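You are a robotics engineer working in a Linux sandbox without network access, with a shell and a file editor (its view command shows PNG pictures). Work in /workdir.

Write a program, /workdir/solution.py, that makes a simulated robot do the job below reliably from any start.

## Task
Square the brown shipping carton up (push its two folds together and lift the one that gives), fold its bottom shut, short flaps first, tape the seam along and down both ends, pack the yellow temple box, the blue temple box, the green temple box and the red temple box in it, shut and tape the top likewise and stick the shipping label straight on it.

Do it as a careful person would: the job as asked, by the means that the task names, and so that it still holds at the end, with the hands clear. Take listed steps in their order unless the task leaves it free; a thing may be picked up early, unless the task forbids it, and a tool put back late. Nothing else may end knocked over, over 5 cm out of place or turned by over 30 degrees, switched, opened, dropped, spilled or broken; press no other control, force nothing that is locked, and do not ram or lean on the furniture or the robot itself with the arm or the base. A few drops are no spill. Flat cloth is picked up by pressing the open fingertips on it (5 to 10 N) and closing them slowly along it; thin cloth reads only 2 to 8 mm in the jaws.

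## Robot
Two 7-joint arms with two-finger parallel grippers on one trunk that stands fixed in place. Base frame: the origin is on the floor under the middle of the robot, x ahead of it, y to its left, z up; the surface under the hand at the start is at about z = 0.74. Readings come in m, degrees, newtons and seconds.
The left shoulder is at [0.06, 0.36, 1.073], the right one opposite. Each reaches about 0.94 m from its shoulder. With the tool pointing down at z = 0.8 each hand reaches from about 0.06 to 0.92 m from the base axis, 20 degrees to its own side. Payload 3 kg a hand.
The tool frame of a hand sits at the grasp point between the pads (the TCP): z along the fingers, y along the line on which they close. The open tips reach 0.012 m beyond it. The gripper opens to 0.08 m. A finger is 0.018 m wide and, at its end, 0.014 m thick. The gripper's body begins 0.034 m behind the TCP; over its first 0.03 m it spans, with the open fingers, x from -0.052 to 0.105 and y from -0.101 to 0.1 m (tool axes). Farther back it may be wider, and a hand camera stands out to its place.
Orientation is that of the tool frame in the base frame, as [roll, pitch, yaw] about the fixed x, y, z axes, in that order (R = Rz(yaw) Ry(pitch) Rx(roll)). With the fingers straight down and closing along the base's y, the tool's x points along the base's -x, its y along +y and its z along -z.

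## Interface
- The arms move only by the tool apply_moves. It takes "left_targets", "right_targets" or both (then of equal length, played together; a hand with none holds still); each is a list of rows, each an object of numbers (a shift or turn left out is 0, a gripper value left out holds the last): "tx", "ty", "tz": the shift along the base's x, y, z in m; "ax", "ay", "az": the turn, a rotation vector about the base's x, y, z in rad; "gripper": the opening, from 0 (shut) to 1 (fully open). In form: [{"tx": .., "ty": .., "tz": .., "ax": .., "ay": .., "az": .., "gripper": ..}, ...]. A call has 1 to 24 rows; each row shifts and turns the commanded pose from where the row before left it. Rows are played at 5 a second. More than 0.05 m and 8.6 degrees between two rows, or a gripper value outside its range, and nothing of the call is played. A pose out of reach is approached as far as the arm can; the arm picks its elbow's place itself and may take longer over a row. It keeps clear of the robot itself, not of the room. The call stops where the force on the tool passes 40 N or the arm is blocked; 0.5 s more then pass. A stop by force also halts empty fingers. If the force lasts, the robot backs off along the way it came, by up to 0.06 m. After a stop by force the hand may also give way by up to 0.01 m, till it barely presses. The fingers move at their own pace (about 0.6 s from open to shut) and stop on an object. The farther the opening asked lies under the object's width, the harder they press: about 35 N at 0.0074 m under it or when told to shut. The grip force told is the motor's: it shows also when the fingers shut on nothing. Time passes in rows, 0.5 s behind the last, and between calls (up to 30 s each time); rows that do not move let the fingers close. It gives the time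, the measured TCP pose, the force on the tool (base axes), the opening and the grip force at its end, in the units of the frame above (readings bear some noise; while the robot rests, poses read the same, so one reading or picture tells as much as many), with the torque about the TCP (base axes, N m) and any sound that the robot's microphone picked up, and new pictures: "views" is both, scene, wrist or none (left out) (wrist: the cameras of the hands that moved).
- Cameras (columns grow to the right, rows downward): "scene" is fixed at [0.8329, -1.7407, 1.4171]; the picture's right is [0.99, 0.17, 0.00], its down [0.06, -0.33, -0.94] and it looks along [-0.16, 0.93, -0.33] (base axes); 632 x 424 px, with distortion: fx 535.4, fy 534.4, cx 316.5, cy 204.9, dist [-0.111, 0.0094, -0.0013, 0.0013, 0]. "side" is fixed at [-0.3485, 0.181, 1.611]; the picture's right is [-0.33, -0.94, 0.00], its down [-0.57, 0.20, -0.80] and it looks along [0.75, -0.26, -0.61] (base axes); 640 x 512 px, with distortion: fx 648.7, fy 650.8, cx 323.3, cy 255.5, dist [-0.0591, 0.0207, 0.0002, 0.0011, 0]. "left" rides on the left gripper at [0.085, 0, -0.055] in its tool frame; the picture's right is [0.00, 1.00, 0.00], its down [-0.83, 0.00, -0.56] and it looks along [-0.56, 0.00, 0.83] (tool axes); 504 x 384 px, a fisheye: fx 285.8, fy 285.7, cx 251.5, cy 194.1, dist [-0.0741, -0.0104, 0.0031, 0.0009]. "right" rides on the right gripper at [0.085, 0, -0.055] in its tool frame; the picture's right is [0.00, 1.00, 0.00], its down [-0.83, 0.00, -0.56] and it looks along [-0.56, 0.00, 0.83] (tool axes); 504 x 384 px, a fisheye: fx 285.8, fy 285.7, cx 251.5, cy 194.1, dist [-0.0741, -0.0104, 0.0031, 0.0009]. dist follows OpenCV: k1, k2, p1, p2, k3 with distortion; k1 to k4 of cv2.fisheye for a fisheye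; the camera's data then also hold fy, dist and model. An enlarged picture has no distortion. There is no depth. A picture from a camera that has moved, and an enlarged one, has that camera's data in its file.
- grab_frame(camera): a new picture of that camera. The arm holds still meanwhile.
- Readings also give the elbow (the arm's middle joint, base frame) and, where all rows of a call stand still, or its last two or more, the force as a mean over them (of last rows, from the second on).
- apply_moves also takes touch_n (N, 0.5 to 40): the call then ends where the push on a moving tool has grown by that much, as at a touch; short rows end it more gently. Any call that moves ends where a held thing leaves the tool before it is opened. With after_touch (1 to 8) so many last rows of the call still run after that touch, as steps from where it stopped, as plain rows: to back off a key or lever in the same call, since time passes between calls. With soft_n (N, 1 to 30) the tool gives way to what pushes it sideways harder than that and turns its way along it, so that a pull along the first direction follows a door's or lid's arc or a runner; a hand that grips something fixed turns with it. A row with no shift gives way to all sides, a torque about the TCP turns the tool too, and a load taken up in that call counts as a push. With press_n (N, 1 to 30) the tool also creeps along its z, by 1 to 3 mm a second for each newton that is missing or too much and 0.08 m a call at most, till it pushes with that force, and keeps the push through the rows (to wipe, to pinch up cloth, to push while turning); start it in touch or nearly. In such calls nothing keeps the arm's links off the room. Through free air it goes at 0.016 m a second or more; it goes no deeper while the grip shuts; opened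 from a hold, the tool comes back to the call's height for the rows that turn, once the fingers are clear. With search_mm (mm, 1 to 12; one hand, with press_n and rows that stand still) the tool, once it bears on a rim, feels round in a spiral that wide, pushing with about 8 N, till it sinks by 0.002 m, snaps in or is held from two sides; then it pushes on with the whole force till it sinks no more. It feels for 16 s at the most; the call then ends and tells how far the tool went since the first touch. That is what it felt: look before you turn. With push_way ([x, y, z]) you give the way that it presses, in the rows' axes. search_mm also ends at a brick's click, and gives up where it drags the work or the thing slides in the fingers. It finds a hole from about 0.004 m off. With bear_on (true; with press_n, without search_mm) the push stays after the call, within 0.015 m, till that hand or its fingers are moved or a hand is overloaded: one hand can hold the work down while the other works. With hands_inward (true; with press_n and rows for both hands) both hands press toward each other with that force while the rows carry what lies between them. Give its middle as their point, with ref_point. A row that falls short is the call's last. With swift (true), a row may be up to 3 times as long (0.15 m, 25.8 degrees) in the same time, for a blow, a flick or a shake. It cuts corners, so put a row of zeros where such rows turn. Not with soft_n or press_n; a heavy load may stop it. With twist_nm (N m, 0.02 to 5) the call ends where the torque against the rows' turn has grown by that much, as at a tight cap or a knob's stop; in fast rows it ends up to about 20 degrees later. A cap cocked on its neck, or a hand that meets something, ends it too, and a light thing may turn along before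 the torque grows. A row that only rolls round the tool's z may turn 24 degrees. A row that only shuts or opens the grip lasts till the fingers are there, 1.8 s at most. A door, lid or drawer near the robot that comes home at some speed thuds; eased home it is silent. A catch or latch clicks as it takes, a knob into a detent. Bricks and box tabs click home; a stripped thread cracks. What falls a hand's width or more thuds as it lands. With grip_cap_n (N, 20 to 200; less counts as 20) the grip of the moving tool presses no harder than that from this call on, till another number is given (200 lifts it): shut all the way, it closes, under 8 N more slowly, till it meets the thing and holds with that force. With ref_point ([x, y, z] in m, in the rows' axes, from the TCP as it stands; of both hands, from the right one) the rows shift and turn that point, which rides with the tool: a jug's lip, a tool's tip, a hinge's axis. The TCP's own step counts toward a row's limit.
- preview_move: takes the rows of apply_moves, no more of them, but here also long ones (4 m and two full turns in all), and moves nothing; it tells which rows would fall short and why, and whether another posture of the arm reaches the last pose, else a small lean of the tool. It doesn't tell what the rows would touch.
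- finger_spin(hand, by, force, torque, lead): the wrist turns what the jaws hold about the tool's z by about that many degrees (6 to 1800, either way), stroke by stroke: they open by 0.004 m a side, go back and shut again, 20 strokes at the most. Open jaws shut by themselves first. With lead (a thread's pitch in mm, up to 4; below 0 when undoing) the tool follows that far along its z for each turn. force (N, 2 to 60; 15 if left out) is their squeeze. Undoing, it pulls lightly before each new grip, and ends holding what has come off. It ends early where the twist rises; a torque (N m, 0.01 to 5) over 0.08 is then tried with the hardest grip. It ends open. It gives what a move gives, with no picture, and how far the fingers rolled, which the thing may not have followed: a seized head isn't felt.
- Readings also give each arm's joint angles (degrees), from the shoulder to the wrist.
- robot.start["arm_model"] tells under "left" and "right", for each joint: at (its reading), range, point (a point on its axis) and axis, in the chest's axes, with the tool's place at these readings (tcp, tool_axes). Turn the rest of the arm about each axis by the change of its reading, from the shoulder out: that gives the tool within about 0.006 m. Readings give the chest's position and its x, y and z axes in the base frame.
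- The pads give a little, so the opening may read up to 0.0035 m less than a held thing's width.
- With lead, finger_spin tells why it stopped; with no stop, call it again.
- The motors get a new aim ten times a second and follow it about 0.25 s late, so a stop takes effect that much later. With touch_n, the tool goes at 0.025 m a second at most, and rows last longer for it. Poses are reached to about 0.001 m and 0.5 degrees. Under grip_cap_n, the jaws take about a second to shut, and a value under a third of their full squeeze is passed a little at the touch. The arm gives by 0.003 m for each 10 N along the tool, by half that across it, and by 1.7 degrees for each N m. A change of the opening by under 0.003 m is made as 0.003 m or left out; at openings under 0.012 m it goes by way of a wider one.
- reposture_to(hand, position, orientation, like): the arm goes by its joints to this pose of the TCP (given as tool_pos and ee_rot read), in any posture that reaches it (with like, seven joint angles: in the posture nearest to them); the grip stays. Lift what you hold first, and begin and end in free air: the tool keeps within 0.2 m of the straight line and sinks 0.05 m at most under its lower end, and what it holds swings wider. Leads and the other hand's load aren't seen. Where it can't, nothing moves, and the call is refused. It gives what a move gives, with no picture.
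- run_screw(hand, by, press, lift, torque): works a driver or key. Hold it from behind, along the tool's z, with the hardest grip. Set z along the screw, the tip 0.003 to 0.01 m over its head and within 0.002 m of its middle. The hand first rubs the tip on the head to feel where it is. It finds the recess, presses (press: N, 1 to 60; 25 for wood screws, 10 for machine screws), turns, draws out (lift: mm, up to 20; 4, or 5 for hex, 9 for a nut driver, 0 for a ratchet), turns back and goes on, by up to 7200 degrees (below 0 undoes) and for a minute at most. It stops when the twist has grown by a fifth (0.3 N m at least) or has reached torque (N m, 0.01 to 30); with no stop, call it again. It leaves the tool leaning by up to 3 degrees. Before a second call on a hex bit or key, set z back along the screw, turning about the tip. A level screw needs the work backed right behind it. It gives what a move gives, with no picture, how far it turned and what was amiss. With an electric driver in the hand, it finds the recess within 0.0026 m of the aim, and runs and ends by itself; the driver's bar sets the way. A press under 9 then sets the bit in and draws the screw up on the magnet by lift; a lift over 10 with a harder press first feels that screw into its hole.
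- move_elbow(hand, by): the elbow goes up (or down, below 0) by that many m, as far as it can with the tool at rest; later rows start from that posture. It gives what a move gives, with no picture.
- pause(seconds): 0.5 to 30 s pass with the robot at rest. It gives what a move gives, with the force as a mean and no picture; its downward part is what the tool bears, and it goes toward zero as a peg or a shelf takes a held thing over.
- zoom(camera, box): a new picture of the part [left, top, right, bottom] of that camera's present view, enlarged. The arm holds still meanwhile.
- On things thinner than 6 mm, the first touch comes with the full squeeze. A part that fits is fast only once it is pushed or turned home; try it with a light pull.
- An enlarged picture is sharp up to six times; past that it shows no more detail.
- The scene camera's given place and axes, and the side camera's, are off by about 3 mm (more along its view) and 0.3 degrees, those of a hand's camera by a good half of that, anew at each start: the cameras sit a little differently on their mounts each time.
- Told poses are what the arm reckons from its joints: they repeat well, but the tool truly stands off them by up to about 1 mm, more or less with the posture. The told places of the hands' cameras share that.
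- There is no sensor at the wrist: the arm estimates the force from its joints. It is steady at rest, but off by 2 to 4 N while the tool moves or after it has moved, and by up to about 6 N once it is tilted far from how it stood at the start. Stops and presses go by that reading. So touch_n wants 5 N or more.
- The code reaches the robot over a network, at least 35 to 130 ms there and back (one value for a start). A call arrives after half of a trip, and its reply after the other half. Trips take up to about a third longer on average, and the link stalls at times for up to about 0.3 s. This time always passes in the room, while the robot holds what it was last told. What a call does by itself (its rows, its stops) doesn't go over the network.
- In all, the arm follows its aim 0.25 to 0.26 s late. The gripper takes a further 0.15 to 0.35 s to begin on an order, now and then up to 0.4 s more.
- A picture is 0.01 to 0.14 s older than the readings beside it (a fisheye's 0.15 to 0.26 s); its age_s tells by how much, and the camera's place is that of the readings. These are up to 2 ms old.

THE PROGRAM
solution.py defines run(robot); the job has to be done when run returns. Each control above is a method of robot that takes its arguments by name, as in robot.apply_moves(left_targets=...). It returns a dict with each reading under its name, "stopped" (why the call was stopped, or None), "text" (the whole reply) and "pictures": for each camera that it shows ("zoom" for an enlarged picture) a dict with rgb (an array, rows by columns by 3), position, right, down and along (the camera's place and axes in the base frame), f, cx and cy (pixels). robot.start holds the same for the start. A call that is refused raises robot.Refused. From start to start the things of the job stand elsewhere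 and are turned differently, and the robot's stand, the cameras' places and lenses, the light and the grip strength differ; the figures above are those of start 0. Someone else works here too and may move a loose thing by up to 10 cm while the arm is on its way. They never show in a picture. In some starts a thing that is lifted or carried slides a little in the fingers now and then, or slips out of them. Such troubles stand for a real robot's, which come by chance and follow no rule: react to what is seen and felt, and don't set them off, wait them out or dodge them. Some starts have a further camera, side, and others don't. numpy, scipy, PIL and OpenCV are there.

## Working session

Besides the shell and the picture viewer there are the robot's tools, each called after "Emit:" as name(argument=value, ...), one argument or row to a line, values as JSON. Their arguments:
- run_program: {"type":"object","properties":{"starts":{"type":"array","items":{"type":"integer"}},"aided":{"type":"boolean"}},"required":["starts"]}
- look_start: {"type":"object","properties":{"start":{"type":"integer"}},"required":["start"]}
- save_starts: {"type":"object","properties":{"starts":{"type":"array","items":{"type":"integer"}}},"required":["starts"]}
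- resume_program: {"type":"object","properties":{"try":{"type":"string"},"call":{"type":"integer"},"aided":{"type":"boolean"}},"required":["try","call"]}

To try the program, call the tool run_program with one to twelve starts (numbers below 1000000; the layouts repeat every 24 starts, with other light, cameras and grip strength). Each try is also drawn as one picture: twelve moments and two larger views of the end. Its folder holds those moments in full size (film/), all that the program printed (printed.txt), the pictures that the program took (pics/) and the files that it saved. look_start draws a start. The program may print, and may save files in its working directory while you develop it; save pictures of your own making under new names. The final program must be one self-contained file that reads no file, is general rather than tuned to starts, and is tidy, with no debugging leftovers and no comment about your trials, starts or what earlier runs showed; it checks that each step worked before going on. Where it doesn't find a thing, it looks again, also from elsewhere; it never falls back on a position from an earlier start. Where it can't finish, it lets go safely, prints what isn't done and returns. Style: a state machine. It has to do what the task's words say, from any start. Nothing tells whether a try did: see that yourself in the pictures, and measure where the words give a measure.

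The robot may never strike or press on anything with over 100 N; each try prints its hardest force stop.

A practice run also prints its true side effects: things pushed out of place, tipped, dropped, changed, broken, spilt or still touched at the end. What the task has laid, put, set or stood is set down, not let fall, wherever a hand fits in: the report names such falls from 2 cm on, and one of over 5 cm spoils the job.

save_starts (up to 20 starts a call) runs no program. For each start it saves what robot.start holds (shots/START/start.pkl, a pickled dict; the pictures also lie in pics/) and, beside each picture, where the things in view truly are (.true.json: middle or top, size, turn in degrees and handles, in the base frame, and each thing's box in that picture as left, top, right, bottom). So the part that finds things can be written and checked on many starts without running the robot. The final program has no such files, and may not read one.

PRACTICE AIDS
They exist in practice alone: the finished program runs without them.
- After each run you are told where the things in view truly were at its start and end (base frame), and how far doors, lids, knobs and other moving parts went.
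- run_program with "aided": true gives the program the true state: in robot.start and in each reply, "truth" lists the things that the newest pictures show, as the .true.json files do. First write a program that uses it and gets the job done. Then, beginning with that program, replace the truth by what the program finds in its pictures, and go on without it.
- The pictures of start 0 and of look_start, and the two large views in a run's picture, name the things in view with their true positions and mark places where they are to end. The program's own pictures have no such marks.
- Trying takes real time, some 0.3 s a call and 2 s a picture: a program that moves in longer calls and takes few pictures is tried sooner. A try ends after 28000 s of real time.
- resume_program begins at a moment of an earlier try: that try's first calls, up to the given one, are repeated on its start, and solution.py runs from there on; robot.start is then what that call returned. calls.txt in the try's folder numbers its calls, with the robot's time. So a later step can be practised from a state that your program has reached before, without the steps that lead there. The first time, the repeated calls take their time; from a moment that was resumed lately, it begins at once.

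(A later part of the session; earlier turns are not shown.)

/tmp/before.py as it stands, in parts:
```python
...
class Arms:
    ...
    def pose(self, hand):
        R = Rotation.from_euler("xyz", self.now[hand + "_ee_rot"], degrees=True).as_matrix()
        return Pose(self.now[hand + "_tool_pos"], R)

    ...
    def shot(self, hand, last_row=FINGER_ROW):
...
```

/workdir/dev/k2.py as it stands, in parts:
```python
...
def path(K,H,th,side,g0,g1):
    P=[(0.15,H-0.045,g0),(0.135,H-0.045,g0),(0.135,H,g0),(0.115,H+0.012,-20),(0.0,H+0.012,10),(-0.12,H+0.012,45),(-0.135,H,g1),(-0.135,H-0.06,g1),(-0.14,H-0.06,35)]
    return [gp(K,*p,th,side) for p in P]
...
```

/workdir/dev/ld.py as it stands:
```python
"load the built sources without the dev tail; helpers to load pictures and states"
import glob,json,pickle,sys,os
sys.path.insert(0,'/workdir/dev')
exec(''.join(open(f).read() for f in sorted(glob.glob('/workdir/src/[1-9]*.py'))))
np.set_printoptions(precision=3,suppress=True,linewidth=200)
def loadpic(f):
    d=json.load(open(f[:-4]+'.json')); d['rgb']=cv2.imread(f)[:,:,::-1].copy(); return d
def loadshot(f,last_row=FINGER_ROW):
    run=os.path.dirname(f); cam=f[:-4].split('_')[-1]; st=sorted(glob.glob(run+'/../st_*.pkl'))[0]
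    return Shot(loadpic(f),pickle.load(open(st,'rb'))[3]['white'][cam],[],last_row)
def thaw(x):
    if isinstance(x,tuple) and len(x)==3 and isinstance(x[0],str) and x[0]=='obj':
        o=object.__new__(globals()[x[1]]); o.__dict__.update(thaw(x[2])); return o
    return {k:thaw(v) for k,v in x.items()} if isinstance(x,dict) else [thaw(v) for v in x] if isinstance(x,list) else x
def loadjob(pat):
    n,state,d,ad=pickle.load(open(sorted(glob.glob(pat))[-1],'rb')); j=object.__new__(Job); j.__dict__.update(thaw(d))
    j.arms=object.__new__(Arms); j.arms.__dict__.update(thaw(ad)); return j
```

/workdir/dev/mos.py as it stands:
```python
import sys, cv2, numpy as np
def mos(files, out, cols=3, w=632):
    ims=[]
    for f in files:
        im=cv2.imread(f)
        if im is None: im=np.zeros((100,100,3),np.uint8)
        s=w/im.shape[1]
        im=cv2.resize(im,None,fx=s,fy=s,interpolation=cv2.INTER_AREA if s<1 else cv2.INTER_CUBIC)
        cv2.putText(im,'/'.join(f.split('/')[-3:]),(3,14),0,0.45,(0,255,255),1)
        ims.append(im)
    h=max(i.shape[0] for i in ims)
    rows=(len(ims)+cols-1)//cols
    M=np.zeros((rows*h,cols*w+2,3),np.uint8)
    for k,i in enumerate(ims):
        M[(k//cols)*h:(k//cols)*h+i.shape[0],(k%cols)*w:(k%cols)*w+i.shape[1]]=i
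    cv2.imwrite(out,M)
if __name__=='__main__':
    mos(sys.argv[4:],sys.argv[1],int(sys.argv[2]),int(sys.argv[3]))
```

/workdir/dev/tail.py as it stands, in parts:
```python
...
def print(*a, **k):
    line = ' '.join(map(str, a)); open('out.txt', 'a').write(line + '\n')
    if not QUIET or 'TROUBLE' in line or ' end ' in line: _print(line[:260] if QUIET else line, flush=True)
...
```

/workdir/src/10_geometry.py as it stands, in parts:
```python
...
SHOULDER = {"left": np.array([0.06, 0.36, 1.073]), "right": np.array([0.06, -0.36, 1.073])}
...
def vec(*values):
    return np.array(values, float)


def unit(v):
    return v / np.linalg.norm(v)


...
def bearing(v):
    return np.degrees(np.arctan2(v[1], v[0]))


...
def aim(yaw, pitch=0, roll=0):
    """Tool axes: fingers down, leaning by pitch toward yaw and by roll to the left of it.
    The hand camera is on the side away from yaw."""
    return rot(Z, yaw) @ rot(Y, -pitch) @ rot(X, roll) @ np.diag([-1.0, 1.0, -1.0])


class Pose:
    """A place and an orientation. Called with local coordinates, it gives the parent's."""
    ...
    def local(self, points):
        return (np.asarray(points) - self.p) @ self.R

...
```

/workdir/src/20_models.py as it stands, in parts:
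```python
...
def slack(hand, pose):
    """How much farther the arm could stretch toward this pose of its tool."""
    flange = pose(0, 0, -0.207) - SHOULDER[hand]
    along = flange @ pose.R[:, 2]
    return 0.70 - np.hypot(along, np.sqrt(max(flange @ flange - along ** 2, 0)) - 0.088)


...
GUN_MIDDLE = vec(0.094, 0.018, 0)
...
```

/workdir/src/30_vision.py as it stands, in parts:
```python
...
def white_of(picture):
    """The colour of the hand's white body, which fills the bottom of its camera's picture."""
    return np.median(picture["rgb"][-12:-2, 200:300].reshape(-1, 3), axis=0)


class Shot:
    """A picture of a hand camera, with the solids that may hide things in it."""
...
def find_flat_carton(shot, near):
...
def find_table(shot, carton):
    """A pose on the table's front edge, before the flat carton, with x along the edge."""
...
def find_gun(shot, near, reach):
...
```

```bash
cd /workdir && cp solution.py hist/solution_119.py; ls runs/119_start248/pics | grep png | tr '\n' ' '; ls runs/119_start248/film; sed -n 1,180p src/60_tape.py; sed -n 345,420p src/60_tape.py; sed -n '/^def gun_sights/,$p' src/30_vision.py
```

```text
000_left.png 000_right.png 000_scene.png 000_side.png 002_right.png 003_left.png 006_left.png 007_right.png 021_left.png 022_right.png 042_left.png 043_right.png 046_left.png 061_left.png 062_right.png 077_left.png 078_right.png 089_left.png 090_right.png 107_right.png 110_right.png 117_right.png 119_right.png 124_right.png 132_right.png 183_right.png 203_left.png 204_right.png 206_right.png 208_right.png 210_right.png 216_left.png 217_right.png 219_right.png 221_right.png 223_right.png 229_left.png 230_right.png 232_right.png 234_right.png 236_right.png 242_left.png 243_right.png 245_right.png 247_right.png 249_right.png 254_left.png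 255_right.png 258_right.png 260_right.png 262_right.png 267_left.png 268_right.png 270_right.png 272_right.png 275_right.png 280_left.png 281_right.png 283_right.png 285_right.png 287_right.png 293_left.png 294_right.png 296_right.png 298_right.png 300_right.png 00_0s.png
01_33s.png
02_53s.png
03_79s.png
04_109s.png
05_138s.png
06_167s.png
07_212s.png
08_266s.png
09_332s.png
10_392s.png
11_480s.png

    # ---- taping

    def see_gun(self):
        """Find the lying tape gun, from further places if need be."""
        for yaw, pitch, distance in ((-5, 20, 0.36), (20, 15, 0.42), (-25, 25, 0.46)):
            view = looking_at(self.gun(GUN_MIDDLE), distance, aim(yaw, pitch))
            self.arms.fly(right=within_reach("right", view), jaws={"right": STROKE}, rest=1)
            found = find_gun(self.arms.shot("right"), self.gun(GUN_MIDDLE), 0.35)
            if found:
                self.gun = found
                return found
        raise Trouble("the tape gun can't be seen")

    def has_room(self, hands, guns):
        """Whether the right arm reaches these poses, and it and the gun stay off the carton and the leaflet."""
        fixed = [*self.carton.boards(), self.leaflet()]

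        def arm_fits(pose):
            forearm = np.linspace(pose(0, 0, -0.2), SHOULDER["right"], 20)
            return (slack("right", pose) > -0.023 and clearance(forearm, fixed) > 0.065
                    and clearance(pose(hand_skin(STROKE)), fixed) > 0.008)

        def gun_room(gun):
            points = np.vstack(gun_shapes(gun) + [gun(ROLLER)])
            return min(clearance(points, fixed[:-1]) - 0.015, clearance(points, fixed[-1:]) + 0.02,
                       self.table.local(gun(GUN_PIVOT))[1] - 0.07, 0)

        return all(map(arm_fits, hands)) and min(map(gun_room, guns)) > gun_room(guns[0]) - 0.002

    def way_of_swinging(self, gun, angle):
        """The hand's poses that turn the lying gun about its roll, with one finger at the end of its handle:
        the far finger of the open hand pulls (angle below 0), the shut fingers push. None if there is no room."""

        def touching(turn, yaw, gap=0.0):
            place = swung(gun, turn)(-0.046, (0.013 + gap) * np.sign(angle), 0.004)
            return Pose(place + rot(Z, yaw) @ Y * (STROKE / 2 if angle < 0 else FINGER), aim(yaw, pitch))

        farthest, turns = max(angle, 0), np.linspace(0, angle, 6)
        pitch = 40 if np.linalg.norm((swung(gun, farthest).p - SHOULDER["right"])[:2]) > 0.8 else 20
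        yaws = gun.yaw + farthest - np.arange(20, 41, 4)
        yaw = next((y for y in yaws if slack("right", touching(farthest, y, 0.007)) > 0.006), yaws[-1])
        way = [touching(0, yaw, 0.007 if angle < 0 else 0.012), *(touching(turn, yaw) for turn in turns),
               touching(angle, yaw, 0.008)]
        return way if self.has_room([way[0], way[-2]], [swung(gun, turn) for turn in turns]) else None

    def swing_gun(self, angle):
        arms, (start, *stroke, end) = self.arms, self.way_of_swinging(self.gun, angle)
        arms.fly(right=within_reach("right", start.moved(Z * 0.07)), jaws={"right": STROKE * (angle < 0)}, rest=2)
        arms.move(right=start, step=0.015)
        arms.move(right=stroke, step=0.012)
        arms.fly(right=[end, end.moved(Z * 0.07 - 0.02 * unit(end.R[:, 2] * (1, 1, 0)))], step=0.02)

    def easing_swing(self, gun, ease):
        """The angle of the swing after which the gun is best taken; None if none makes it so easy."""
        angle = max((side * angle for angle in range(6, 46, 2) for side in (-1, 1)),
                    key=lambda angle: ease_of_taking(swung(gun, angle)))
        return angle if ease_of_taking(swung(gun, angle)) > ease and self.way_of_swinging(gun, angle) else None

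    def way_of_towing(self, spot, guns):
        """The hand's poses with a fingertip on a spot of the gun in these poses; None if there is no room,
        or if the spot overhangs the table: pressed there, the gun would tip off."""
        if min(self.table.local(gun(spot))[1] for gun in guns) < 0.015:
            return None
        ways = sorted(([towing(gun(spot), pitch) for gun in guns] for pitch in (35, 45, 55, 67)),
                      key=lambda way: max(0.01, *[-slack("right", pose) for pose in way]))
        return next((way for way in ways if self.has_room(way, guns)), None)

    def way_by_roll(self, gun, shift):
        """A way that shifts the gun by the near rim of its roll."""
        hub = gun(GUN_HUB)
        rim = gun.local(hub + 0.042 * unit((SHOULDER["right"] - hub) * (1, 1, 0)))
        return self.way_of_towing(rim, [gun.moved(shift * share) for share in np.linspace(0, 1, 4)])

    def way_by_handle(self, gun):
        """A way that draws the roll nearer by the handle, or first turns a handle that points elsewhere."""
        turn = wrap(bearing(gun(GUN_HEEL) - SHOULDER["right"]) + 29 - gun.yaw)
        if abs(turn) < 40:
            plans = [[gun, gun.at(-length, 0, 0)] for length in (0.04, 0.025)]
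        else:
            plans = [[swung(gun, angle, GUN_HEEL) for angle in np.linspace(0, np.clip(turn, -most, most), 7)]
                     for most in (90, 50)]
        ways = (self.way_of_towing(vec(x, 0, 0.016), guns) for guns in plans for x in (-0.054, -0.025, 0.005))
        return next(filter(None, ways), None)

    def tow_gun(self, way):
        """Press the fingertip on the lying gun and lead it along a way."""
        arms, way = self.arms, [within_reach("right", pose, -0.017) for pose in way]
        arms.grip(right=STROKE)
        arms.reposture("right", within_reach("right", way[0].moved(Z * 0.13), 0.03), TAKING_GUN)
        arms.fly(right=[way[0].moved(Z * 0.04), way[0].moved(Z * 0.008)], step=0.015)
        arms.move(right=way[0].moved(-Z * 0.018), step=0.002, touch_n=7, leeway=0.01)
        pressed = arms.target["right"].moved(-Z * 0.0012)
        arms.move(right=[pressed] + [pose.moved(Z * (pressed.p - pose.p)) for pose in way[1:]],
                  step=0.006, touch_n=25, leeway=0.01)
        end = arms.target["right"]
        arms.fly(right=[end.moved(Z * 0.035), within_reach("right", end.moved(Z * 0.15), 0.03)], step=0.015)
        self.park("right")

    def ways_into_reach(self, gun):
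        """By the roll to where a swing will do; else by the handle; else by the roll to where that can be got at."""
        shifts = [rot(Z, course) @ X * length for length in np.arange(0.05, 0.22, 0.02) for course in range(0, 360, 20)]
        yield from (self.way_by_roll(gun, shift) for shift in shifts
                    if self.easing_swing(gun.moved(shift * 0.8), 0.011))
        yield self.way_by_handle(gun)
        yield from (self.way_by_roll(gun, shift) for shift in shifts if self.way_by_handle(gun.moved(shift * 0.8)))

    def shift_gun(self):
        """Swing the gun's handle into reach. A gun that lies too far off or too askew for that is towed."""
        if angle := self.easing_swing(self.gun, 0.003):
            self.swing_gun(angle)
        else:
            way = next(filter(None, self.ways_into_reach(self.gun)), None)
            require(way, "the tape gun is out of reach")
            self.tow_gun(way)
            if not self.taped:
                self.press_seam()
        self.see_gun()
        return "take_gun"

    def find_gun_home(self):
        """Where someone has moved the gun to, it belongs from now on."""
        last = self.gun
        if np.linalg.norm(self.see_gun()(GUN_MIDDLE) - last(GUN_MIDDLE)) > 0.02:
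            self.gun_home, self.gun_place = self.gun, None
        return "take_gun"

    def take_gun(self):
        """Grip the gun behind its roll and lift it."""
        arms = self.arms
        if ease_of_taking(self.gun) < 0.003:
            return "shift_gun"
        arms.reposture("right", (self.gun @ GUN_GRIP).moved(Z * 0.09), TAKING_GUN)
        require(arms.joints("right")[4] > 0, "the right wrist is turned the wrong way")
        gun = find_gun(arms.shot("right", BODY_ROW), self.gun(GUN_MIDDLE), 0.25)
        if gun is None or np.linalg.norm(gun.p - self.gun.p) > 0.015:
            return "find_gun_home"
        self.gun, self.gun_place, grip = gun, self.gun_place or gun, gun @ GUN_GRIP
        arms.move(right=[grip.moved(Z * 0.03), grip], jaws={"right": 0.05}, step=0.015)
        arms.grip(right=0)
        self.grip = GUN_GRIP
        arms.move(right=[grip.moved(Z * 0.02), grip.moved(Z * 0.1 - gun.R[:, 0] * 0.02)], step=0.015, rest=1)
        self.see_gun_in_hand()
        return "lay_gun_down" if self.taped else "bring_gun"

    def holds_gun(self):
        return self.grip is not None and 0.018 < self.arms.opening("right") < 0.032

    def see_gun_in_hand(self):
        """Measure how the gun sits in the jaws: it may slide and tilt between the pads. Shading
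        feigns a small tilt, so only a large one is believed."""
        require(self.holds_gun(), "the tape gun is not in the jaws")
        shot = self.arms.shot("right", BODY_ROW)
        shot.hiding.clear()
        ideal, pads = self.arms.pose("right") @ GUN_GRIP.inverse(), GUN_GRIP.p

        def seat(q):
            return ideal.at(*(pads + q[:3]), rot(Y, q[3]) @ rot(Z, q[4]), pads)

        view = View(shot, ideal(0.095, 0.015, 0.02), 0.07)
        found, score = fit([(view, view.evidence("red"))], lambda q: gun_red_shapes(seat(q)), np.zeros(5),
                           (0.007, 0.001, 0.003, 3, 1), pull=vec(0, 30, 30, 0, 30), rounds=30)
        if score > 0.2:      # else glare hides the roll's hub, and the last measure stands
            tilted = abs(found[3]) > 3.6
            self.grip = seat(found * (1, 0, tilted, tilted, 0)).inverse() @ self.arms.pose("right")

    def rolling(self, x, z, swing):
        """The right hand's pose for the gun's roller at x, z in the plane of the seam, with the
        gun's head swung to the right from straight down and the roller's axis along the end walls."""
        R = np.column_stack([vec(sin(swing), 0, -cos(swing)), vec(cos(swing), 0, sin(swing)), -Y])
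        return self.carton.pose.at(x, 0, z, rot(Z, self.carton.shear - 90) @ R, ROLLER) @ self.grip

    def off_the_edge(self, pose, most=0.07):
        """A pose of the right hand, shifted away from the table's edge as far as the arm reaches with ease."""
        poses = (pose.moved(self.carton.pose.R @ (Y + Z / 4) * shift) for shift in np.linspace(most, 0, 8))
        return next((there for there in poses if slack("right", there) > 0.025), within_reach("right", pose, 0))

    def carrying_gun(self):
        """Poses and postures from the gun's place to the carton's right end; the elbow swings over."""

        arms.fly(left=PARKED["left"])
        arms.fly(right=looking_at(carton.pose(END, 0, carton.top), 0.36, aim(carton.pose.yaw + 160, 20)),
                 left=looking_at(carton.pose(0, 0, carton.top), 0.46, aim(self.table.yaw, 25)), rest=1)
        shots, self.strips = [arms.shot(hand) for hand in SHOULDER], self.strips + 1
        if bare_length(shots, self.see_carton(shots, flaps=SHUT)) < 0.015:
            self.done("tape its top" if carton.upright else "tape its bottom")
        elif self.strips < 3:
            self.taped = False
            return "look_again_for_gun"
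        return "tidy_gun" if carton.upright else "turn_over"

    def tidy_gun(self):
        """Swing the gun's handle back to how it lay, and push a gun that was towed back to its place."""
        home = self.gun_home
        for _ in range(4):
            gun = self.see_gun()
            angle, shift = wrap(home.yaw - gun.yaw), home(GUN_MIDDLE) - gun(GUN_MIDDLE)
            swing = np.clip(angle - 4 * np.sign(angle), -35, 35)
            way = next(filter(None, (self.way_by_roll(gun, shift * share) for share in (0.9, 0.75, 0.6))), None)
            if abs(angle) > 12 and self.way_of_swinging(gun, swing):
                self.swing_gun(swing)
            elif np.linalg.norm(shift) > 0.035 and way:
                self.tow_gun(way)
            else:
                break
        require(abs(angle) < 28 and np.linalg.norm(shift) < 0.045, "the tape gun is not back in its place")
        self.done("put the tape gun back")
        return "take_label"

    def recover_taping(self):
        """Take the roller off the carton. A gun that is still held is laid down and taken anew."""
        arms, carton = self.arms, self.carton
        arms.settle("left", "right")
        if not self.holds_seam() and arms.pose("left").p[2] < carton.top + TABLE_Z + 0.2:
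            arms.fly(left=within_reach("left", arms.target["left"].moved(Z * 0.04)), step=0.015)
            arms.fly(left=self.steadying(0.28, -0.12))
        gun = arms.pose("right") @ (self.grip or GUN_GRIP).inverse()
        x, _, z = carton.pose.local(gun(ROLLER))
        aside = carton.pose.R[:, 0] * np.sign(x) * 0.015 * (z < carton.top)
        if self.holds_gun() and gun.R[2, 2] > 0.7 and gun.p[2] < TABLE_Z + 0.2:
            arms.fly(right=arms.target["right"].moved(Z * 0.03), step=0.015)
            return "lay_gun_down"
        arms.fly(right=[arms.target["right"].moved(aside + Z * rise)
                        for rise in (0, max(carton.top + 0.06 - z, 0))], step=0.02)
        if self.holds_gun():
            return "return_gun"
        if self.grip:
            self.gun, self.grip = on_table(*gun(GUN_MIDDLE)[:2], self.gun.yaw, GUN_HEIGHT).at(*-GUN_MIDDLE), None
        self.searches += self.taped and carton.upright      # once the top is taped, the job can go on without the gun
        return "look_again_for_gun" if self.searches < 4 else "check_tape"

    def look_again_for_gun(self):
        """After a mishap, measure the carton and the gun anew, and hold an untaped seam shut again."""
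        arms = self.arms
        self.park("right")
        if self.taped:
            self.park("left")
            self.see_carton(spread=0.02, flaps=SHUT)
        elif self.holds_seam():
            self.press_seam()
            if not self.looks_shut() or self.misplaced():
                return "recover_folding"
        else:
            self.park("left")
            if min(self.see_carton(spread=0.02, flaps=(8, 0, 8, 0), doubt=True).flaps) < 78 or self.misplaced():
                return "recover_folding"
            self.carton.flaps[:] = 90
            arms.fly(left=self.carton.pose.at(-0.2, 0, self.carton.crease + 0.15, aim(0, 45)), jaws={"left": 0.048})
            self.press_seam()
        self.see_gun()
        return "take_gun"
def gun_sights(shot, gun):
    view = View(shot, gun(0.07, 0, 0), 0.18, 0.003)
    return [(view, np.maximum(view.evidence("red"), view.evidence("orange")))]


def find_gun(shot, near, reach):
    plan = Plan(shot, vec(*near[:2], TABLE_Z + 0.04), reach)
    mask = np.maximum(plan.evidence("red"), plan.evidence("orange")) > 0.3
    for blob in plan.blobs(cv2.dilate(mask.astype(np.uint8), np.ones((7, 7), np.uint8))):
        blob &= mask
        orange, red = blob & (plan.hue > 45), blob & (plan.hue < 22)
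        if min(orange.sum(), red.sum()) * plan.CELL ** 2 < 0.001:
            continue
        roll = plan.points[orange].mean(axis=0)
        away = plan.points[red] - roll
        handle = away[np.linalg.norm(away, axis=1) > 0.08]
        if len(handle) < 50:
            continue
        guess = on_table(*roll[:2], bearing(-handle.mean(axis=0)) - 12, GUN_HEIGHT).at(-0.13, -0.027, 0)
        found, score = fit(gun_sights(shot, guess), lambda q: gun_shapes(on_table(*q, GUN_HEIGHT)),
                           (*guess.p[:2], guess.yaw), (0.015, 0.015, 6))
        if score > 0.4:
            return on_table(*found, GUN_HEIGHT)
    return None
```

View /workdir/runs/119_start248/film.png

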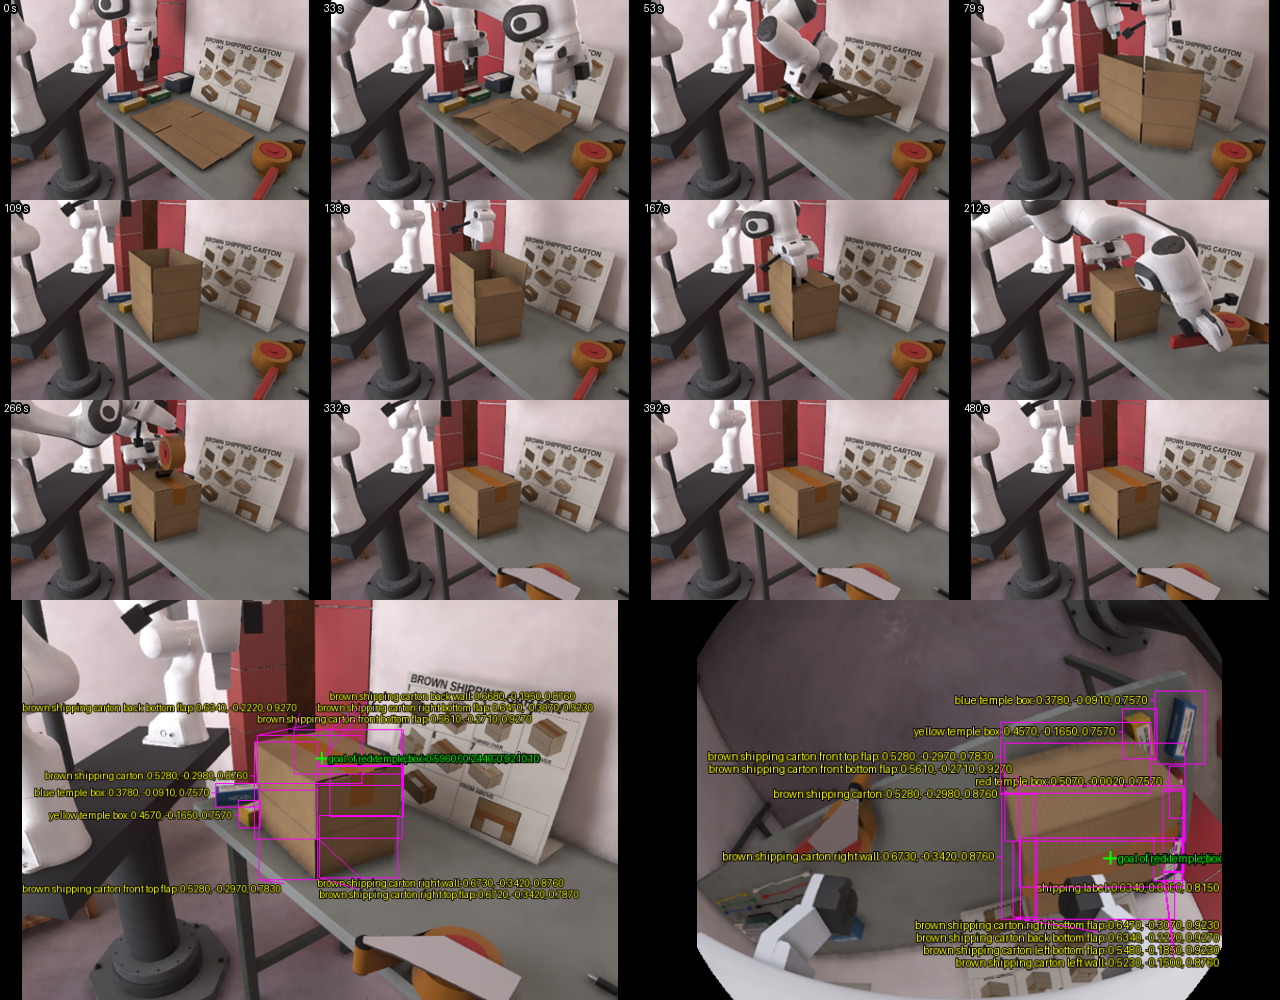

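```bash
cd /workdir && python3 dev/mos.py dev/m.png 3 600 $(for n in 206 208 210; do ls runs/119_start248/pics/${n}_right.png; done); sed -n 131,175p src/20_models.py; sed -n 15,39p src/50_job.py; cat src/40_arms.py; sed -n 168,186p runs/119_start248/calls.txt | awk '{printf "%s %s %s| ", $1,$2,substr($4,1,3)}'; grep -n "^def \|^class \|^[A-Z_, ]* = " src/10_geometry.py
```

```text
def gun_shapes(pose):
    return [Block(pose, (-0.06, -0.011, -0.016), (0.065, 0.011, 0.016)).corners(),
            cylinder(pose, 0.130, 0.027, 0.0535, 0.024)]


def gun_red_shapes(pose):
    """The rounded handle and the face of the roll's hub."""
    rounding = [(0.0619 + 0.0077 * cos(t), side * (0.0032 + 0.0077 * cos(t)), 0.0051 + 0.0077 * sin(t))
                for t in (0, 30, 60, 90) for side in (-1, 1)]
    return [pose(rounding + [(-0.06, y, z) for _, y, z in rounding]),
            cylinder(pose.at(*GUN_HUB), 0, 0, 0.0364, 0)]


def gun_blocks(pose):
    return [Block(pose, (-0.06, -0.011, -0.03), (0.08, 0.011, 0.016)),
            Block(pose, (0.075, -0.045, -0.03), (0.25, 0.081, 0.028))]


def swung(gun, angle, pivot=GUN_PIVOT):
    return gun.at(*pivot, rot(Z, angle), pivot)


def towing(point, pitch):
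    """The open right hand with its far fingertip on a point. The flatter it leans, the farther it reaches."""
    R = aim(bearing(point - SHOULDER["right"]) + 215, -pitch) @ rot(Z, 5)
    return Pose().at(*point, R, TOE + Y * (STROKE + FINGER) / 2)


def ease_of_taking(gun):
    """By how much the right arm's reach and its wrist's range allow the grip on the lying gun."""
    askew = abs(wrap(gun.yaw - bearing(gun.p - SHOULDER["right"]) - 37))
    return min(0.012, slack("right", gun @ GUN_GRIP), 0.0025 * (12 - askew))


LABEL = vec(0.114, 0.076, 0.0)
FEEDER_TOP = 0.075


def feeder_blocks(label):
    """The feeder and the label on it. The label's x runs along it, away from the free end."""
    return [Block(label, (-0.035, -0.06, -FEEDER_TOP), (0.085, 0.06, 0.002)),
            Block(label, -LABEL / 2 - Z * 0.004, LABEL / 2 + Z * 0.002)]


def ramp(x, start, end):
    return float(np.clip((x - start) / (end - start), 0, 1))


def require(condition, complaint):
    if not condition:
        raise Trouble(complaint)


class Job:
    """Each state is a method that does one step, checks it and names the next state."""

    def __init__(self, robot):
        self.arms, self.to_do = Arms(robot), list(STEPS)
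        self.table = self.flat = self.carton = self.label = self.gun = None
        self.gun_home = self.gun_place = None
        self.shear, self.boxes, self.held, self.slot, self.roomy = 2, {}, None, 0.0, True
        self.grip, self.since_rip, self.taped, self.strips, self.searches = None, [], False, 0, 0
        self.bite = self.idle = self.depth = 0.0
        self.rim_press, self.gap, self.skew = 0.0025, 0.0, 0.0
        self.clamped = self.label_held = False

    def done(self, step):
        self.to_do = [other for other in self.to_do if other != step]

# ---------------------------------------------------------------- the arms

class Arms:
    """The robot's controls, by poses instead of rows."""

    def __init__(self, robot):
        self.robot, self.now, self.sounds = robot, dict(robot.start), ""
        self.target = {hand: self.pose(hand) for hand in SHOULDER}
        self.white = {hand: white_of(robot.start["pictures"][hand]) for hand in SHOULDER}

    def call(self, control, **arguments):
        try:
            reply = getattr(self.robot, control)(**arguments)
        except self.robot.Refused as refusal:
            raise Trouble(f"the robot refused {control}: {refusal}") from None
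        self.now.update(reply)
        self.sounds += f" {reply.get('heard') or ''}"
        return reply

    def pose(self, hand):
        R = Rotation.from_euler("xyz", self.now[hand + "_ee_rot"], degrees=True).as_matrix()
        return Pose(self.now[hand + "_tool_pos"], R)

    def force(self, hand):
        return np.array(self.now[hand + "_ft_force"])

    def opening(self, hand):
        return self.now[hand + "_width"]

    def joints(self, hand):
        return self.now[hand + "_joint angles"]

    def holds_board(self, hand):
        return 0.0015 < self.opening(hand) < 0.009

    def listen(self):
        """What the microphone picked up since it was last asked."""
        sounds, self.sounds = self.sounds, ""
        return sounds

    def move(self, step=0.04, turn=7.0, rest=0, jaws=None, left=None, right=None, leeway=0.003, **options):
        """Lead the hands through their poses, both in step, by at most `step` and `turn` a row.
        `jaws` gives openings to take on the way, `leeway` how far a row may be out of reach.
        True if a touch that was asked for ended it."""
        paths = {hand: path if isinstance(path, list) else [path]
                 for hand, path in (("left", left), ("right", right)) if path is not None}
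        rows, at = {hand: [] for hand in paths}, dict(self.target)
        for i in range(max(map(len, paths.values()))):
            goals = {hand: path[min(i, len(path) - 1)] for hand, path in paths.items()}
            legs = {hand: np.r_[goal.p - at[hand].p, turn_between(at[hand], goal)] for hand, goal in goals.items()}
            count = int(max(max(np.linalg.norm(leg[:3]) / step, np.degrees(np.linalg.norm(leg[3:])) / turn)
                            for leg in legs.values()) * 0.9999) + 1
            for hand, leg in legs.items():
                row = dict(zip(("tx", "ty", "tz", "ax", "ay", "az"), map(float, leg / count)))
                rows[hand] += [dict(row) for _ in range(count)]
            at.update(goals)
        for hand in paths:
            rows[hand] += [{"tx": 0.0} for _ in range(rest)]
            if jaws and hand in jaws:
                rows[hand][0]["gripper"] = float(np.clip(jaws[hand] / STROKE, 0, 1))
        total, misses = len(next(iter(rows.values()))), []
        for first in range(0, total, 24):
            reply = self.call("apply_moves", **{f"{h}_targets": rows[h][first:first + 24] for h in rows}, **options)
            misses += [max(float(metres), float(degrees) * 0.001) for metres, degrees in
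                       re.findall(r"short by ([\d.]+) m and ([\d.]+) degrees", reply["text"])]
            if reply["stopped"] or max(misses, default=0) > leeway:
                self.settle(*paths)
                if "touch_n" in options and "changed" in (reply["stopped"] or ""):
                    return True
                raise Trouble(reply["stopped"] or "a pose is out of reach")
        self.target = at
        if misses:
            self.settle(*paths)
        return False

    def settle(self, *hands):
        """Go on from where the hands truly are."""
        self.target.update({hand: self.pose(hand) for hand in hands})

    def fly(self, **arguments):
        """A move that ends in free air."""
        self.move(leeway=0.03, **arguments)
        self.settle(*[hand for hand in SHOULDER if arguments.get(hand) is not None
                      and np.linalg.norm(self.pose(hand).p - self.target[hand].p) > 0.003])

    def grip(self, **openings):
        """Set the jaws, and wait till they are there."""
        self.call("apply_moves", **{f"{hand}_targets": [{"gripper": float(np.clip(opening / STROKE, 0, 1))}]
                                    for hand, opening in openings.items()})

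    def reposture(self, hand, pose, like, halvings=2):
        """Go by the joints to a pose; where the robot finds no way, by way of a pose halfway."""
        angles = Rotation.from_matrix(pose.R).as_euler("xyz", degrees=True)
        try:
            reply = self.call("reposture_to", hand=hand, position=pose.p.tolist(), orientation=angles.tolist(),
                              like=[float(angle) for angle in like])
        except Trouble:
            if not halvings:
                raise
            halfway = between(self.pose(hand), pose, 0.5).moved(Z * 0.03)
            self.reposture(hand, halfway, np.add(self.joints(hand), like) / 2, halvings - 1)
            return self.reposture(hand, pose, like, halvings - 1)
        self.settle(hand)
        if reply["stopped"]:
            raise Trouble(reply["stopped"])
        self.target[hand] = pose

    def shot(self, hand, last_row=FINGER_ROW):
        picture = self.call("grab_frame", camera=hand)["pictures"][hand]
        other = self.pose(OTHER[hand])
        hiding = [Block(b.pose, b.low - 0.008, b.high + 0.008).corners()
                  for b in hand_blocks(other, self.opening(OTHER[hand]))]
        joints = (other(0, 0, -0.2), np.array(self.now[OTHER[hand] + "_elbow"]))
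        hiding.append(np.vstack([joint + (CORNERS - 0.5) * 0.17 for joint in joints]))
        return Shot(picture, self.white[hand], hiding, last_row)


168 338.9 app| 169 339.0 gra| 170 339.1 gra| 171 343.8 app| 172 343.9 gra| 173 345.6 app| 174 345.6 gra| 175 347.9 app| 176 348.0 gra| 177 349.6 app| 178 352.0 rep| 179 354.1 rep| 180 356.9 app| 181 357.0 gra| 182 357.1 gra| 183 361.4 app| 184 361.5 gra| 185 363.2 app| 186 363.2 gra| 16:TABLE_Z = 0.74
17:SHOULDER = {"left": np.array([0.06, 0.36, 1.073]), "right": np.array([0.06, -0.36, 1.073])}
18:OTHER = {"left": "right", "right": "left"}
21:class Trouble(Exception):
27:X, Y, Z = EYE = np.eye(3)
30:def vec(*values):
34:def unit(v):
38:def sin(degrees):
42:def cos(degrees):
46:def bearing(v):
50:def wrap(angle, period=360):
54:def rot(axis, degrees):
59:def aim(yaw, pitch=0, roll=0):
65:class Pose:
95:def on_table(x, y, yaw, height=0.0):
99:def turn_between(a, b):
103:def between(a, b, share):
107:CORNERS = np.array(list(itertools.product((0, 1), repeat=3)))
110:class Block:
131:def cylinder(pose, x, y, radius, half):
```

View /workdir/dev/m.png

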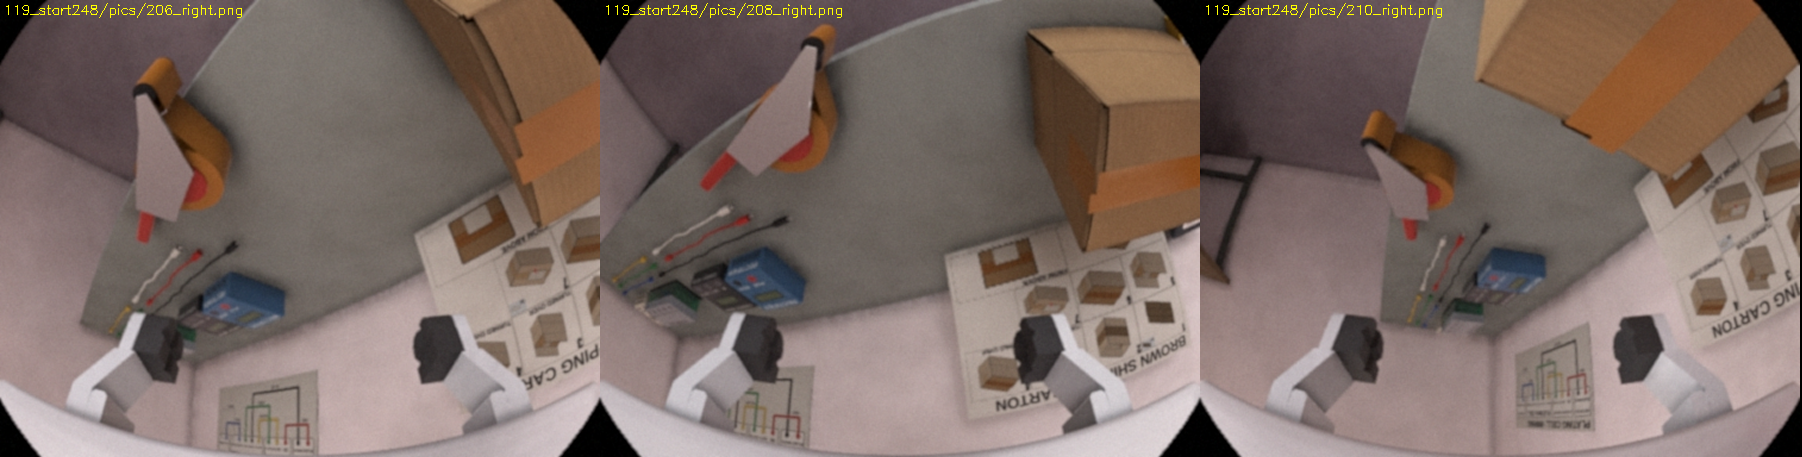

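```bash
cd /workdir && cat > dev/fg.py <<'EOF'
import sys; sys.path.insert(0,'/workdir/dev')
exec(open('/workdir/dev/ld.py').read())
run='runs/119_start248/pics/'
wr=white_of(loadpic(run+'000_right.png'))
shots=[Shot(loadpic(run+f'{n}_right.png'),wr) for n in (206,208,210)]
def ray(shot,u,v):
    c=shot.picture; K=np.array([[c['f'],0,c['cx']],[0,c['fy'],c['cy']],[0,0,1]])
    x,y=cv2.fisheye.undistortPoints(np.array([[[u,v]]],float),K,np.array(c['dist']))[0,0]
    return shot.pose.p,unit(shot.pose.R@vec(x,y,1))
def tri(pix):
    A=np.zeros((3,3));b=np.zeros(3)
    for k,(s,(u,v)) in enumerate(zip(shots,pix)):
        p,d=ray(s,(u-600*k)*504/600,v*504/600); M=np.eye(3)-np.outer(d,d); A+=M; b+=M@p
    return np.linalg.solve(A,b)
right=Shot(loadpic(run+'002_right.png'),wr); flat=find_flat_carton(right,right.pose.p); table=find_table(right,flat)
home=find_gun(right,flat(0.42,0,0),0.35); print('home',home.p,home.yaw,table.local(home(GUN_MIDDLE)),table.yaw)
for name,pix in (('handle end',((144,238),(706,187),(1412,236))),('plate tip',((141,96),(810,47),(1365,146))),('plate back corner',((176,221),(754,175),(1427,219)))):
    p=tri(pix); print(name,p,'table',table.local(p),'dist',np.linalg.norm((p-SHOULDER['right'])[:2]),[(pt,round(slack('right',Pose(p,aim(bearing(p-SHOULDER['right']),pt))),3)) for pt in (0,20,40,55)])
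EOF
python3 dev/fg.py; grep -n "def slack" -A22 src/20_models.py; sed -n 54,64p src/10_geometry.py; grep -n "stopped (right hand): the held\|tape gun has left" runs/*/out.txt runs/*/printed.txt 2>/dev/null | grep -i "gun" | cut -c1-120 | sort -u | head -20
```

```text
home [ 0.906 -0.607  0.769] 53.941826717739964 [0.41  0.201 0.029] -45.104477602990855
handle end [ 0.957 -0.735  0.762] table [0.57  0.057 0.022] dist 0.9721976801046384 [(0, np.float64(-0.19)), (20, np.float64(-0.132)), (40, np.float64(-0.099)), (55, np.float64(-0.097))]
plate tip [ 0.689 -0.601  0.805] table [ 0.286 -0.038  0.065] dist 0.6738183506106722 [(0, np.float64(0.111)), (20, np.float64(0.169)), (40, np.float64(0.198)), (55, np.float64(0.195))]
plate back corner [ 0.888 -0.643  0.787] table [0.456 0.073 0.047] dist 0.8748746973262408 [(0, np.float64(-0.091)), (20, np.float64(-0.032)), (40, np.float64(0.001)), (55, np.float64(0.003))]
27:def slack(hand, pose):
28-    """How much farther the arm could stretch toward this pose of its tool."""
29-    flange = pose(0, 0, -0.207) - SHOULDER[hand]
30-    along = flange @ pose.R[:, 2]
31-    return 0.70 - np.hypot(along, np.sqrt(max(flange @ flange - along ** 2, 0)) - 0.088)
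32-
33-
34-def wrist_spin(pose):
35-    """How far the right hand, fingers down, is turned from the middle of its wrist's range."""
36-    return wrap(bearing(-pose.R[:, 0]) - bearing(pose.p - SHOULDER["right"]) - 45)
37-
38-
39-def within_reach(hand, pose, margin=0.015):
40-    """The pose, drawn toward the shoulder as far as the arm needs it."""
41-    return pose.moved(unit((SHOULDER[hand] - pose.p) * (1, 1, 0)) * max(margin - slack(hand, pose), 0))
42-
43-
44-def looking_at(target, distance, R):
45-    """The tool pose with the axes R whose camera has the target amid its free view."""
46-    return Pose(target - R @ (CAMERA + distance * vec(-sin(20), 0, cos(20))), R)
47-
48-
49-def clearance(points, obstacles):
def rot(axis, degrees):
    k = np.array([[0, -axis[2], axis[1]], [axis[2], 0, -axis[0]], [-axis[1], axis[0], 0]])
    return EYE + sin(degrees) * k + (1 - cos(degrees)) * k @ k


def aim(yaw, pitch=0, roll=0):
    """Tool axes: fingers down, leaning by pitch toward yaw and by roll to the left of it.
    The hand camera is on the side away from yaw."""
    return rot(Z, yaw) @ rot(Y, -pitch) @ rot(X, roll) @ np.diag([-1.0, 1.0, -1.0])


runs/085_start141/out.txt:45:161 TROUBLE return_gun stopped (right hand): the held thing left the tool; the commanded po
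runs/085_start141/printed.txt:1:161 TROUBLE return_gun stopped (right hand): the held thing left the tool; the commanded
runs/089_start144/out.txt:45:163 TROUBLE return_gun stopped (right hand): the held thing left the tool; the commanded po
runs/089_start144/printed.txt:1:163 TROUBLE return_gun stopped (right hand): the held thing left the tool; the commanded
runs/090_start144/out.txt:10:177 TROUBLE return_gun stopped (right hand): the held thing left the tool; the commanded po
runs/090_start144/printed.txt:10:177 TROUBLE return_gun stopped (right hand): the held thing left the tool; the commande
runs/092_start180/printed.txt:1:return_gun: stopped (right hand): the held thing left the tool; the commanded pose is no
runs/105_start182/out.txt:22:99 TROUBLE bring_gun stopped (right hand): the held thing left the tool; the commanded pose
runs/105_start182/printed.txt:1:99 TROUBLE bring_gun stopped (right hand): the held thing left the tool; the commanded p
runs/107_start199/out.txt:22:101 TROUBLE bring_gun stopped (right hand): the held thing left the tool; the commanded pos
runs/107_start199/printed.txt:1:101 TROUBLE bring_gun stopped (right hand): the held thing left the tool; the commanded 
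runs/109_start223/printed.txt:1:return_gun: stopped (right hand): the held thing left the tool; the commanded pose is no
runs/119_start248/printed.txt:1:return_gun: stopped (right hand): the held thing left the tool; the commanded pose is no
```

```bash
cd /workdir && for r in 085_start141:161 089_start144:163 105_start182:99 107_start199:101; do d=${r%:*}; n=${r#*:}; echo "== $d"; awk -v n=$n '$1>=n-4 && $1<=n' runs/$d/log.txt | cut -c1-150; grep -m2 "inhand" runs/$d/out.txt; tail -1 runs/$d/out.txt | cut -c1-100; done; for d in 092_start180 109_start223 119_start248; do echo "== $d"; grep -n "reposture" runs/$d/calls.txt | awk '{printf "%s ", $1"@"$2}' | sed 's/[0-9]*://g' | cut -c1-520; echo; tail -1 runs/$d/printed.txt | cut -c1-100; done; sed -n 138,156p runs/119_start248/calls.txt | awk '{printf "%s %s %s| ", $1,$2,substr($4,1,3)}'
```

```text
== 085_start141
157 apply_moves t=310.8 l[587 -40 1219] F[2 -0 -1] w0.0 q[31 12 -2 86 30 76 -151]    | Kb90 Kt2 Fb90 Lb90 Lw88 Rb90  cart[-4 -2] 1.0
158 apply_moves t=314.6 r[494 -30 1193] F[-1 1 -3] w21.9 q[-74 44 125 140 -110 53 56] snap   | Kb90 Kt2 Fb90 Lb90 Lw88 Rb90  cart[-4 -2] 1.0
159 apply_moves t=318.5 r[736 -369 1180] F[1 -1 -1] w21.9 q[-80 77 100 114 -79 33 3]    | Kb90 Fb90 Lb90 Lw88 Rb90  cart[-4 -2] 1.0
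160 reposture_to t=320.9 r[788 -445 1147] F[3 0 -1] w21.9 q[-76 62 86 101 -13 29 -30]    | Kb90 Fb90 Lb90 Lw88 Rb90  cart[-4 -2] 1.0
161 reposture_to t=322.9 r[827 -504 1058] F[2 0 4] w0.0 q[-64 66 69 78 22 51 -34] thud stopped (right hand): the held thing left the tool; the command
  100 inhand d[1 0 -0] piv-0.0 s0.54 w21.9 grip34 err h[1 0 -1] c[-0 -0 -0]
  107 inhand d[1 0 0] piv0.0 s0.63 w21.9 grip34 err h[1 0 -0] c[-0 -1 -1]
303 end None real=799 ['tape its bottom', 'pack the boxes', 'fold its top', 'tape its top', 'put the
== 089_start144
159 apply_moves t=306.3 l[546 -74 1219] F[-1 2 -1] w0.0 q[36 9 -1 91 30 71 -147]    | Kb90 Kt2 Fb90 Lb90 Lw88 Rb90  cart[0 -2] 1.6
160 apply_moves t=310.1 r[453 -61 1193] F[-3 1 -4] w22.0 q[-80 53 132 149 -109 58 54] snap   | Kb90 Kt2 Fb90 Lb90 Lw88 Rb90  cart[0 -2] 1.6
161 apply_moves t=313.7 r[696 -399 1180] F[-4 1 -4] w21.8 q[-88 81 103 120 -78 36 -0]    | Kb90 Kt2 Fb90 Lb90 Lw88 Rb90  cart[0 -2] 1.6
162 reposture_to t=316.0 r[749 -477 1147] F[-1 -0 -2] w21.8 q[-85 63 90 107 -13 31 -32]    | Kb90 Fb90 Lb90 Lw88 Rb90  cart[0 -2] 1.6
163 reposture_to t=317.9 r[788 -535 1057] F[-5 -1 2] w0.0 q[-72 65 71 84 22 53 -36] thud stopped (right hand): the held thing left the tool; the comma
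  99 inhand d[2 0 0] piv-0.0 s0.56 w21.8 grip26 err h[2 -1 0] c[2 -2 -0]
  106 inhand d[2 0 0] piv0.0 s0.64 w21.8 grip26 err h[2 0 1] c[2 -0 -2]
203 end None real=667 ['tape its bottom', 'pack the boxes', 'fold its top', 'tape its top', 'put the
== 105_start182
95 apply_moves t=214.6 r[886 -464 773] F[1 -0 0] w49.5 q[13 78 -41 56 79 46 108]    |  
96 apply_moves t=217.2 r[886 -464 773] F[-1 0 4] w21.8 q[13 78 -41 56 79 47 108]    |  
97 apply_moves t=220.4 r[868 -473 872] F[1 0 -5] w21.8 q[19 64 -46 70 77 51 106]    |  
98 grab_frame t=None     |  
99 reposture_to t=223.2 r[814 -478 979] F[0 0 4] w0.0 q[23 46 -48 86 70 56 96]  stopped (right hand): the held thing left the tool; the commanded pose
  98 inhand d[2 0 0] piv0.0 s0.52 w21.8 grip32 
  119 inhand d[2 0 -0] piv-0.0 s0.52 w21.8 grip32 
557 end None real=1448 [] {'take_gun': 5, 'pick_box': 6, 'shift_box': 1}
== 107_start199
97 apply_moves t=219.6 r[882 -463 773] F[-2 -1 0] w49.6 q[14 76 -41 59 80 46 108]    |  
98 apply_moves t=221.3 r[882 -463 773] F[-2 -1 2] w21.9 q[14 76 -41 59 80 46 108]    |  
99 apply_moves t=223.7 r[864 -472 873] F[-2 0 -4] w21.9 q[20 63 -46 72 77 50 107]    |  
100 grab_frame t=None     |  
101 reposture_to t=226.3 r[826 -475 960] F[-4 -2 2] w0.0 q[23 50 -48 83 70 55 97]  stopped (right hand): the held thing left the tool; the commanded p
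  100 inhand d[1 0 0] piv0.0 s0.51 w21.9 grip34 
  121 inhand d[2 0 0] piv-0.0 s0.54 w21.9 grip34 
522 end None real=1491 [] {'take_gun': 5, 'pick_box': 4}
== 092_start180
20@42.9 37@73.2 49@102.5 50@106.8 93@203.2 99@213.1 100@215.8 101@218.3 102@221.4 133@274.7 159@325.6 160@327.3 162@331.9 163@335.7 172@354.4 173@356.5 182@376.7 183@378.7 192@398.8 193@400.8 202@421.6 203@423.5 212@443.7 213@445.7 222@464.2 223@466.2 232@486.1 233@488.1 242@508.6 243@511.4 

Not done: tape its bottom; pack the boxes; fold its top; tape its top; put the tape gun back; stick 
== 109_start223
21@43.1 38@71.2 50@100.1 51@104.2 94@195.8 100@205.9 101@208.4 102@210.1 103@213.1 134@263.1 160@311.1 162@316.2 163@320.0 172@334.5 177@349.5 185@361.0 186@363.1 197@379.4 198@381.4 209@397.2 210@399.2 221@415.1 222@417.2 233@432.7 234@434.7 245@450.8 246@452.8 257@468.2 258@470.3 269@485.3 270@487.4 

Not done: tape its bottom; pack the boxes; fold its top; tape its top; put the tape gun back; stick 
== 119_start248
20@43.2 37@74.4 49@104.9 50@109.2 93@205.2 99@215.0 100@217.6 101@219.4 102@222.4 136@276.4 163@325.9 164@327.2 166@332.3 167@336.1 178@352.0 179@354.1 190@369.6 191@371.6 202@387.1 203@389.1 214@404.9 215@407.0 226@423.4 227@425.5 238@441.7 239@443.8 250@460.2 251@462.3 262@477.4 263@479.8 

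Not done: tape its bottom; pack the boxes; fold its top; tape its top; put the tape gun back; stick 
138 278.9 app| 139 280.7 app| 140 281.5 app| 141 283.3 app| 142 285.1 app| 143 286.9 app| 144 288.6 app| 145 290.4 app| 146 293.7 app| 147 296.9 app| 148 298.5 app| 149 300.7 app| 150 301.7 app| 151 301.8 gra| 152 304.2 app| 153 304.9 app| 154 306.5 app| 155 308.1 app| 156 309.7 app| 
```

```bash
cd /workdir && for f in runs/*/out.txt; do g=$(grep -m1 -o "grip[0-9]*" $f); t=$(grep -c "TROUBLE.*held thing left" $f); [ -n "$g" ] && echo "${f#runs/} $g $t"; done | sed 's/.*_start//; s/.out.txt//' | sort -n | awk '{g[$1]=$2; t[$1]+=$3} END{for(k in g) print g[k], k, t[k]}' | sort | awk '{printf "%s:%s:%s ", substr($1,5),$2,$3}'; echo; grep -l "held thing left" runs/{092,108,109,116,119}*/printed.txt | sed 's/.*_start//; s/.printed.txt//' | awk '{printf "%s(%s) ", $1, $1%24}'
```

```text
21:175:0 21:179:0 21:185:0 21:188:0 21:198:0 21:238:0 21:70:0 22:127:0 22:162:0 22:25:0 22:3:0 22:4:1 24:128:1 24:195:0 24:200:1 24:237:0 24:9:4 25:145:0 25:193:0 25:7:2 26:10:0 26:144:1 27:133:0 27:155:2 27:180:0 27:47:0 28:196:0 28:203:0 28:68:0 29:160:0 29:222:0 29:36:0 30:139:1 30:152:0 30:154:1 30:183:0 30:197:0 32:120:0 32:182:2 33:184:0 33:192:0 33:223:0 34:141:1 34:199:1 34:201:0 34:230:0 35:0:0 35:125:0 35:164:0 35:44:1 35:46:0 35:8:0 36:1:1 36:129:0 37:123:0 37:143:0 37:161:1 37:37:0 39:181:1 39:186:3 39:191:1 39:194:0 39:30:0 39:35:0 40:71:1 41:159:0 41:60:1 42:166:0 42:187:0 42:190:0 42:5:0 43:124:0 43:224:0 44:122:1 44:189:1 44:202:0 44:218:0 45:156:0 45:2:0 45:33:0 
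170(2) 178(10) 180(12) 210(18) 212(20) 213(21) 223(7) 226(10) 231(15) 236(20) 237(21) 242(2) 243(3) 244(4) 248(8) 
```

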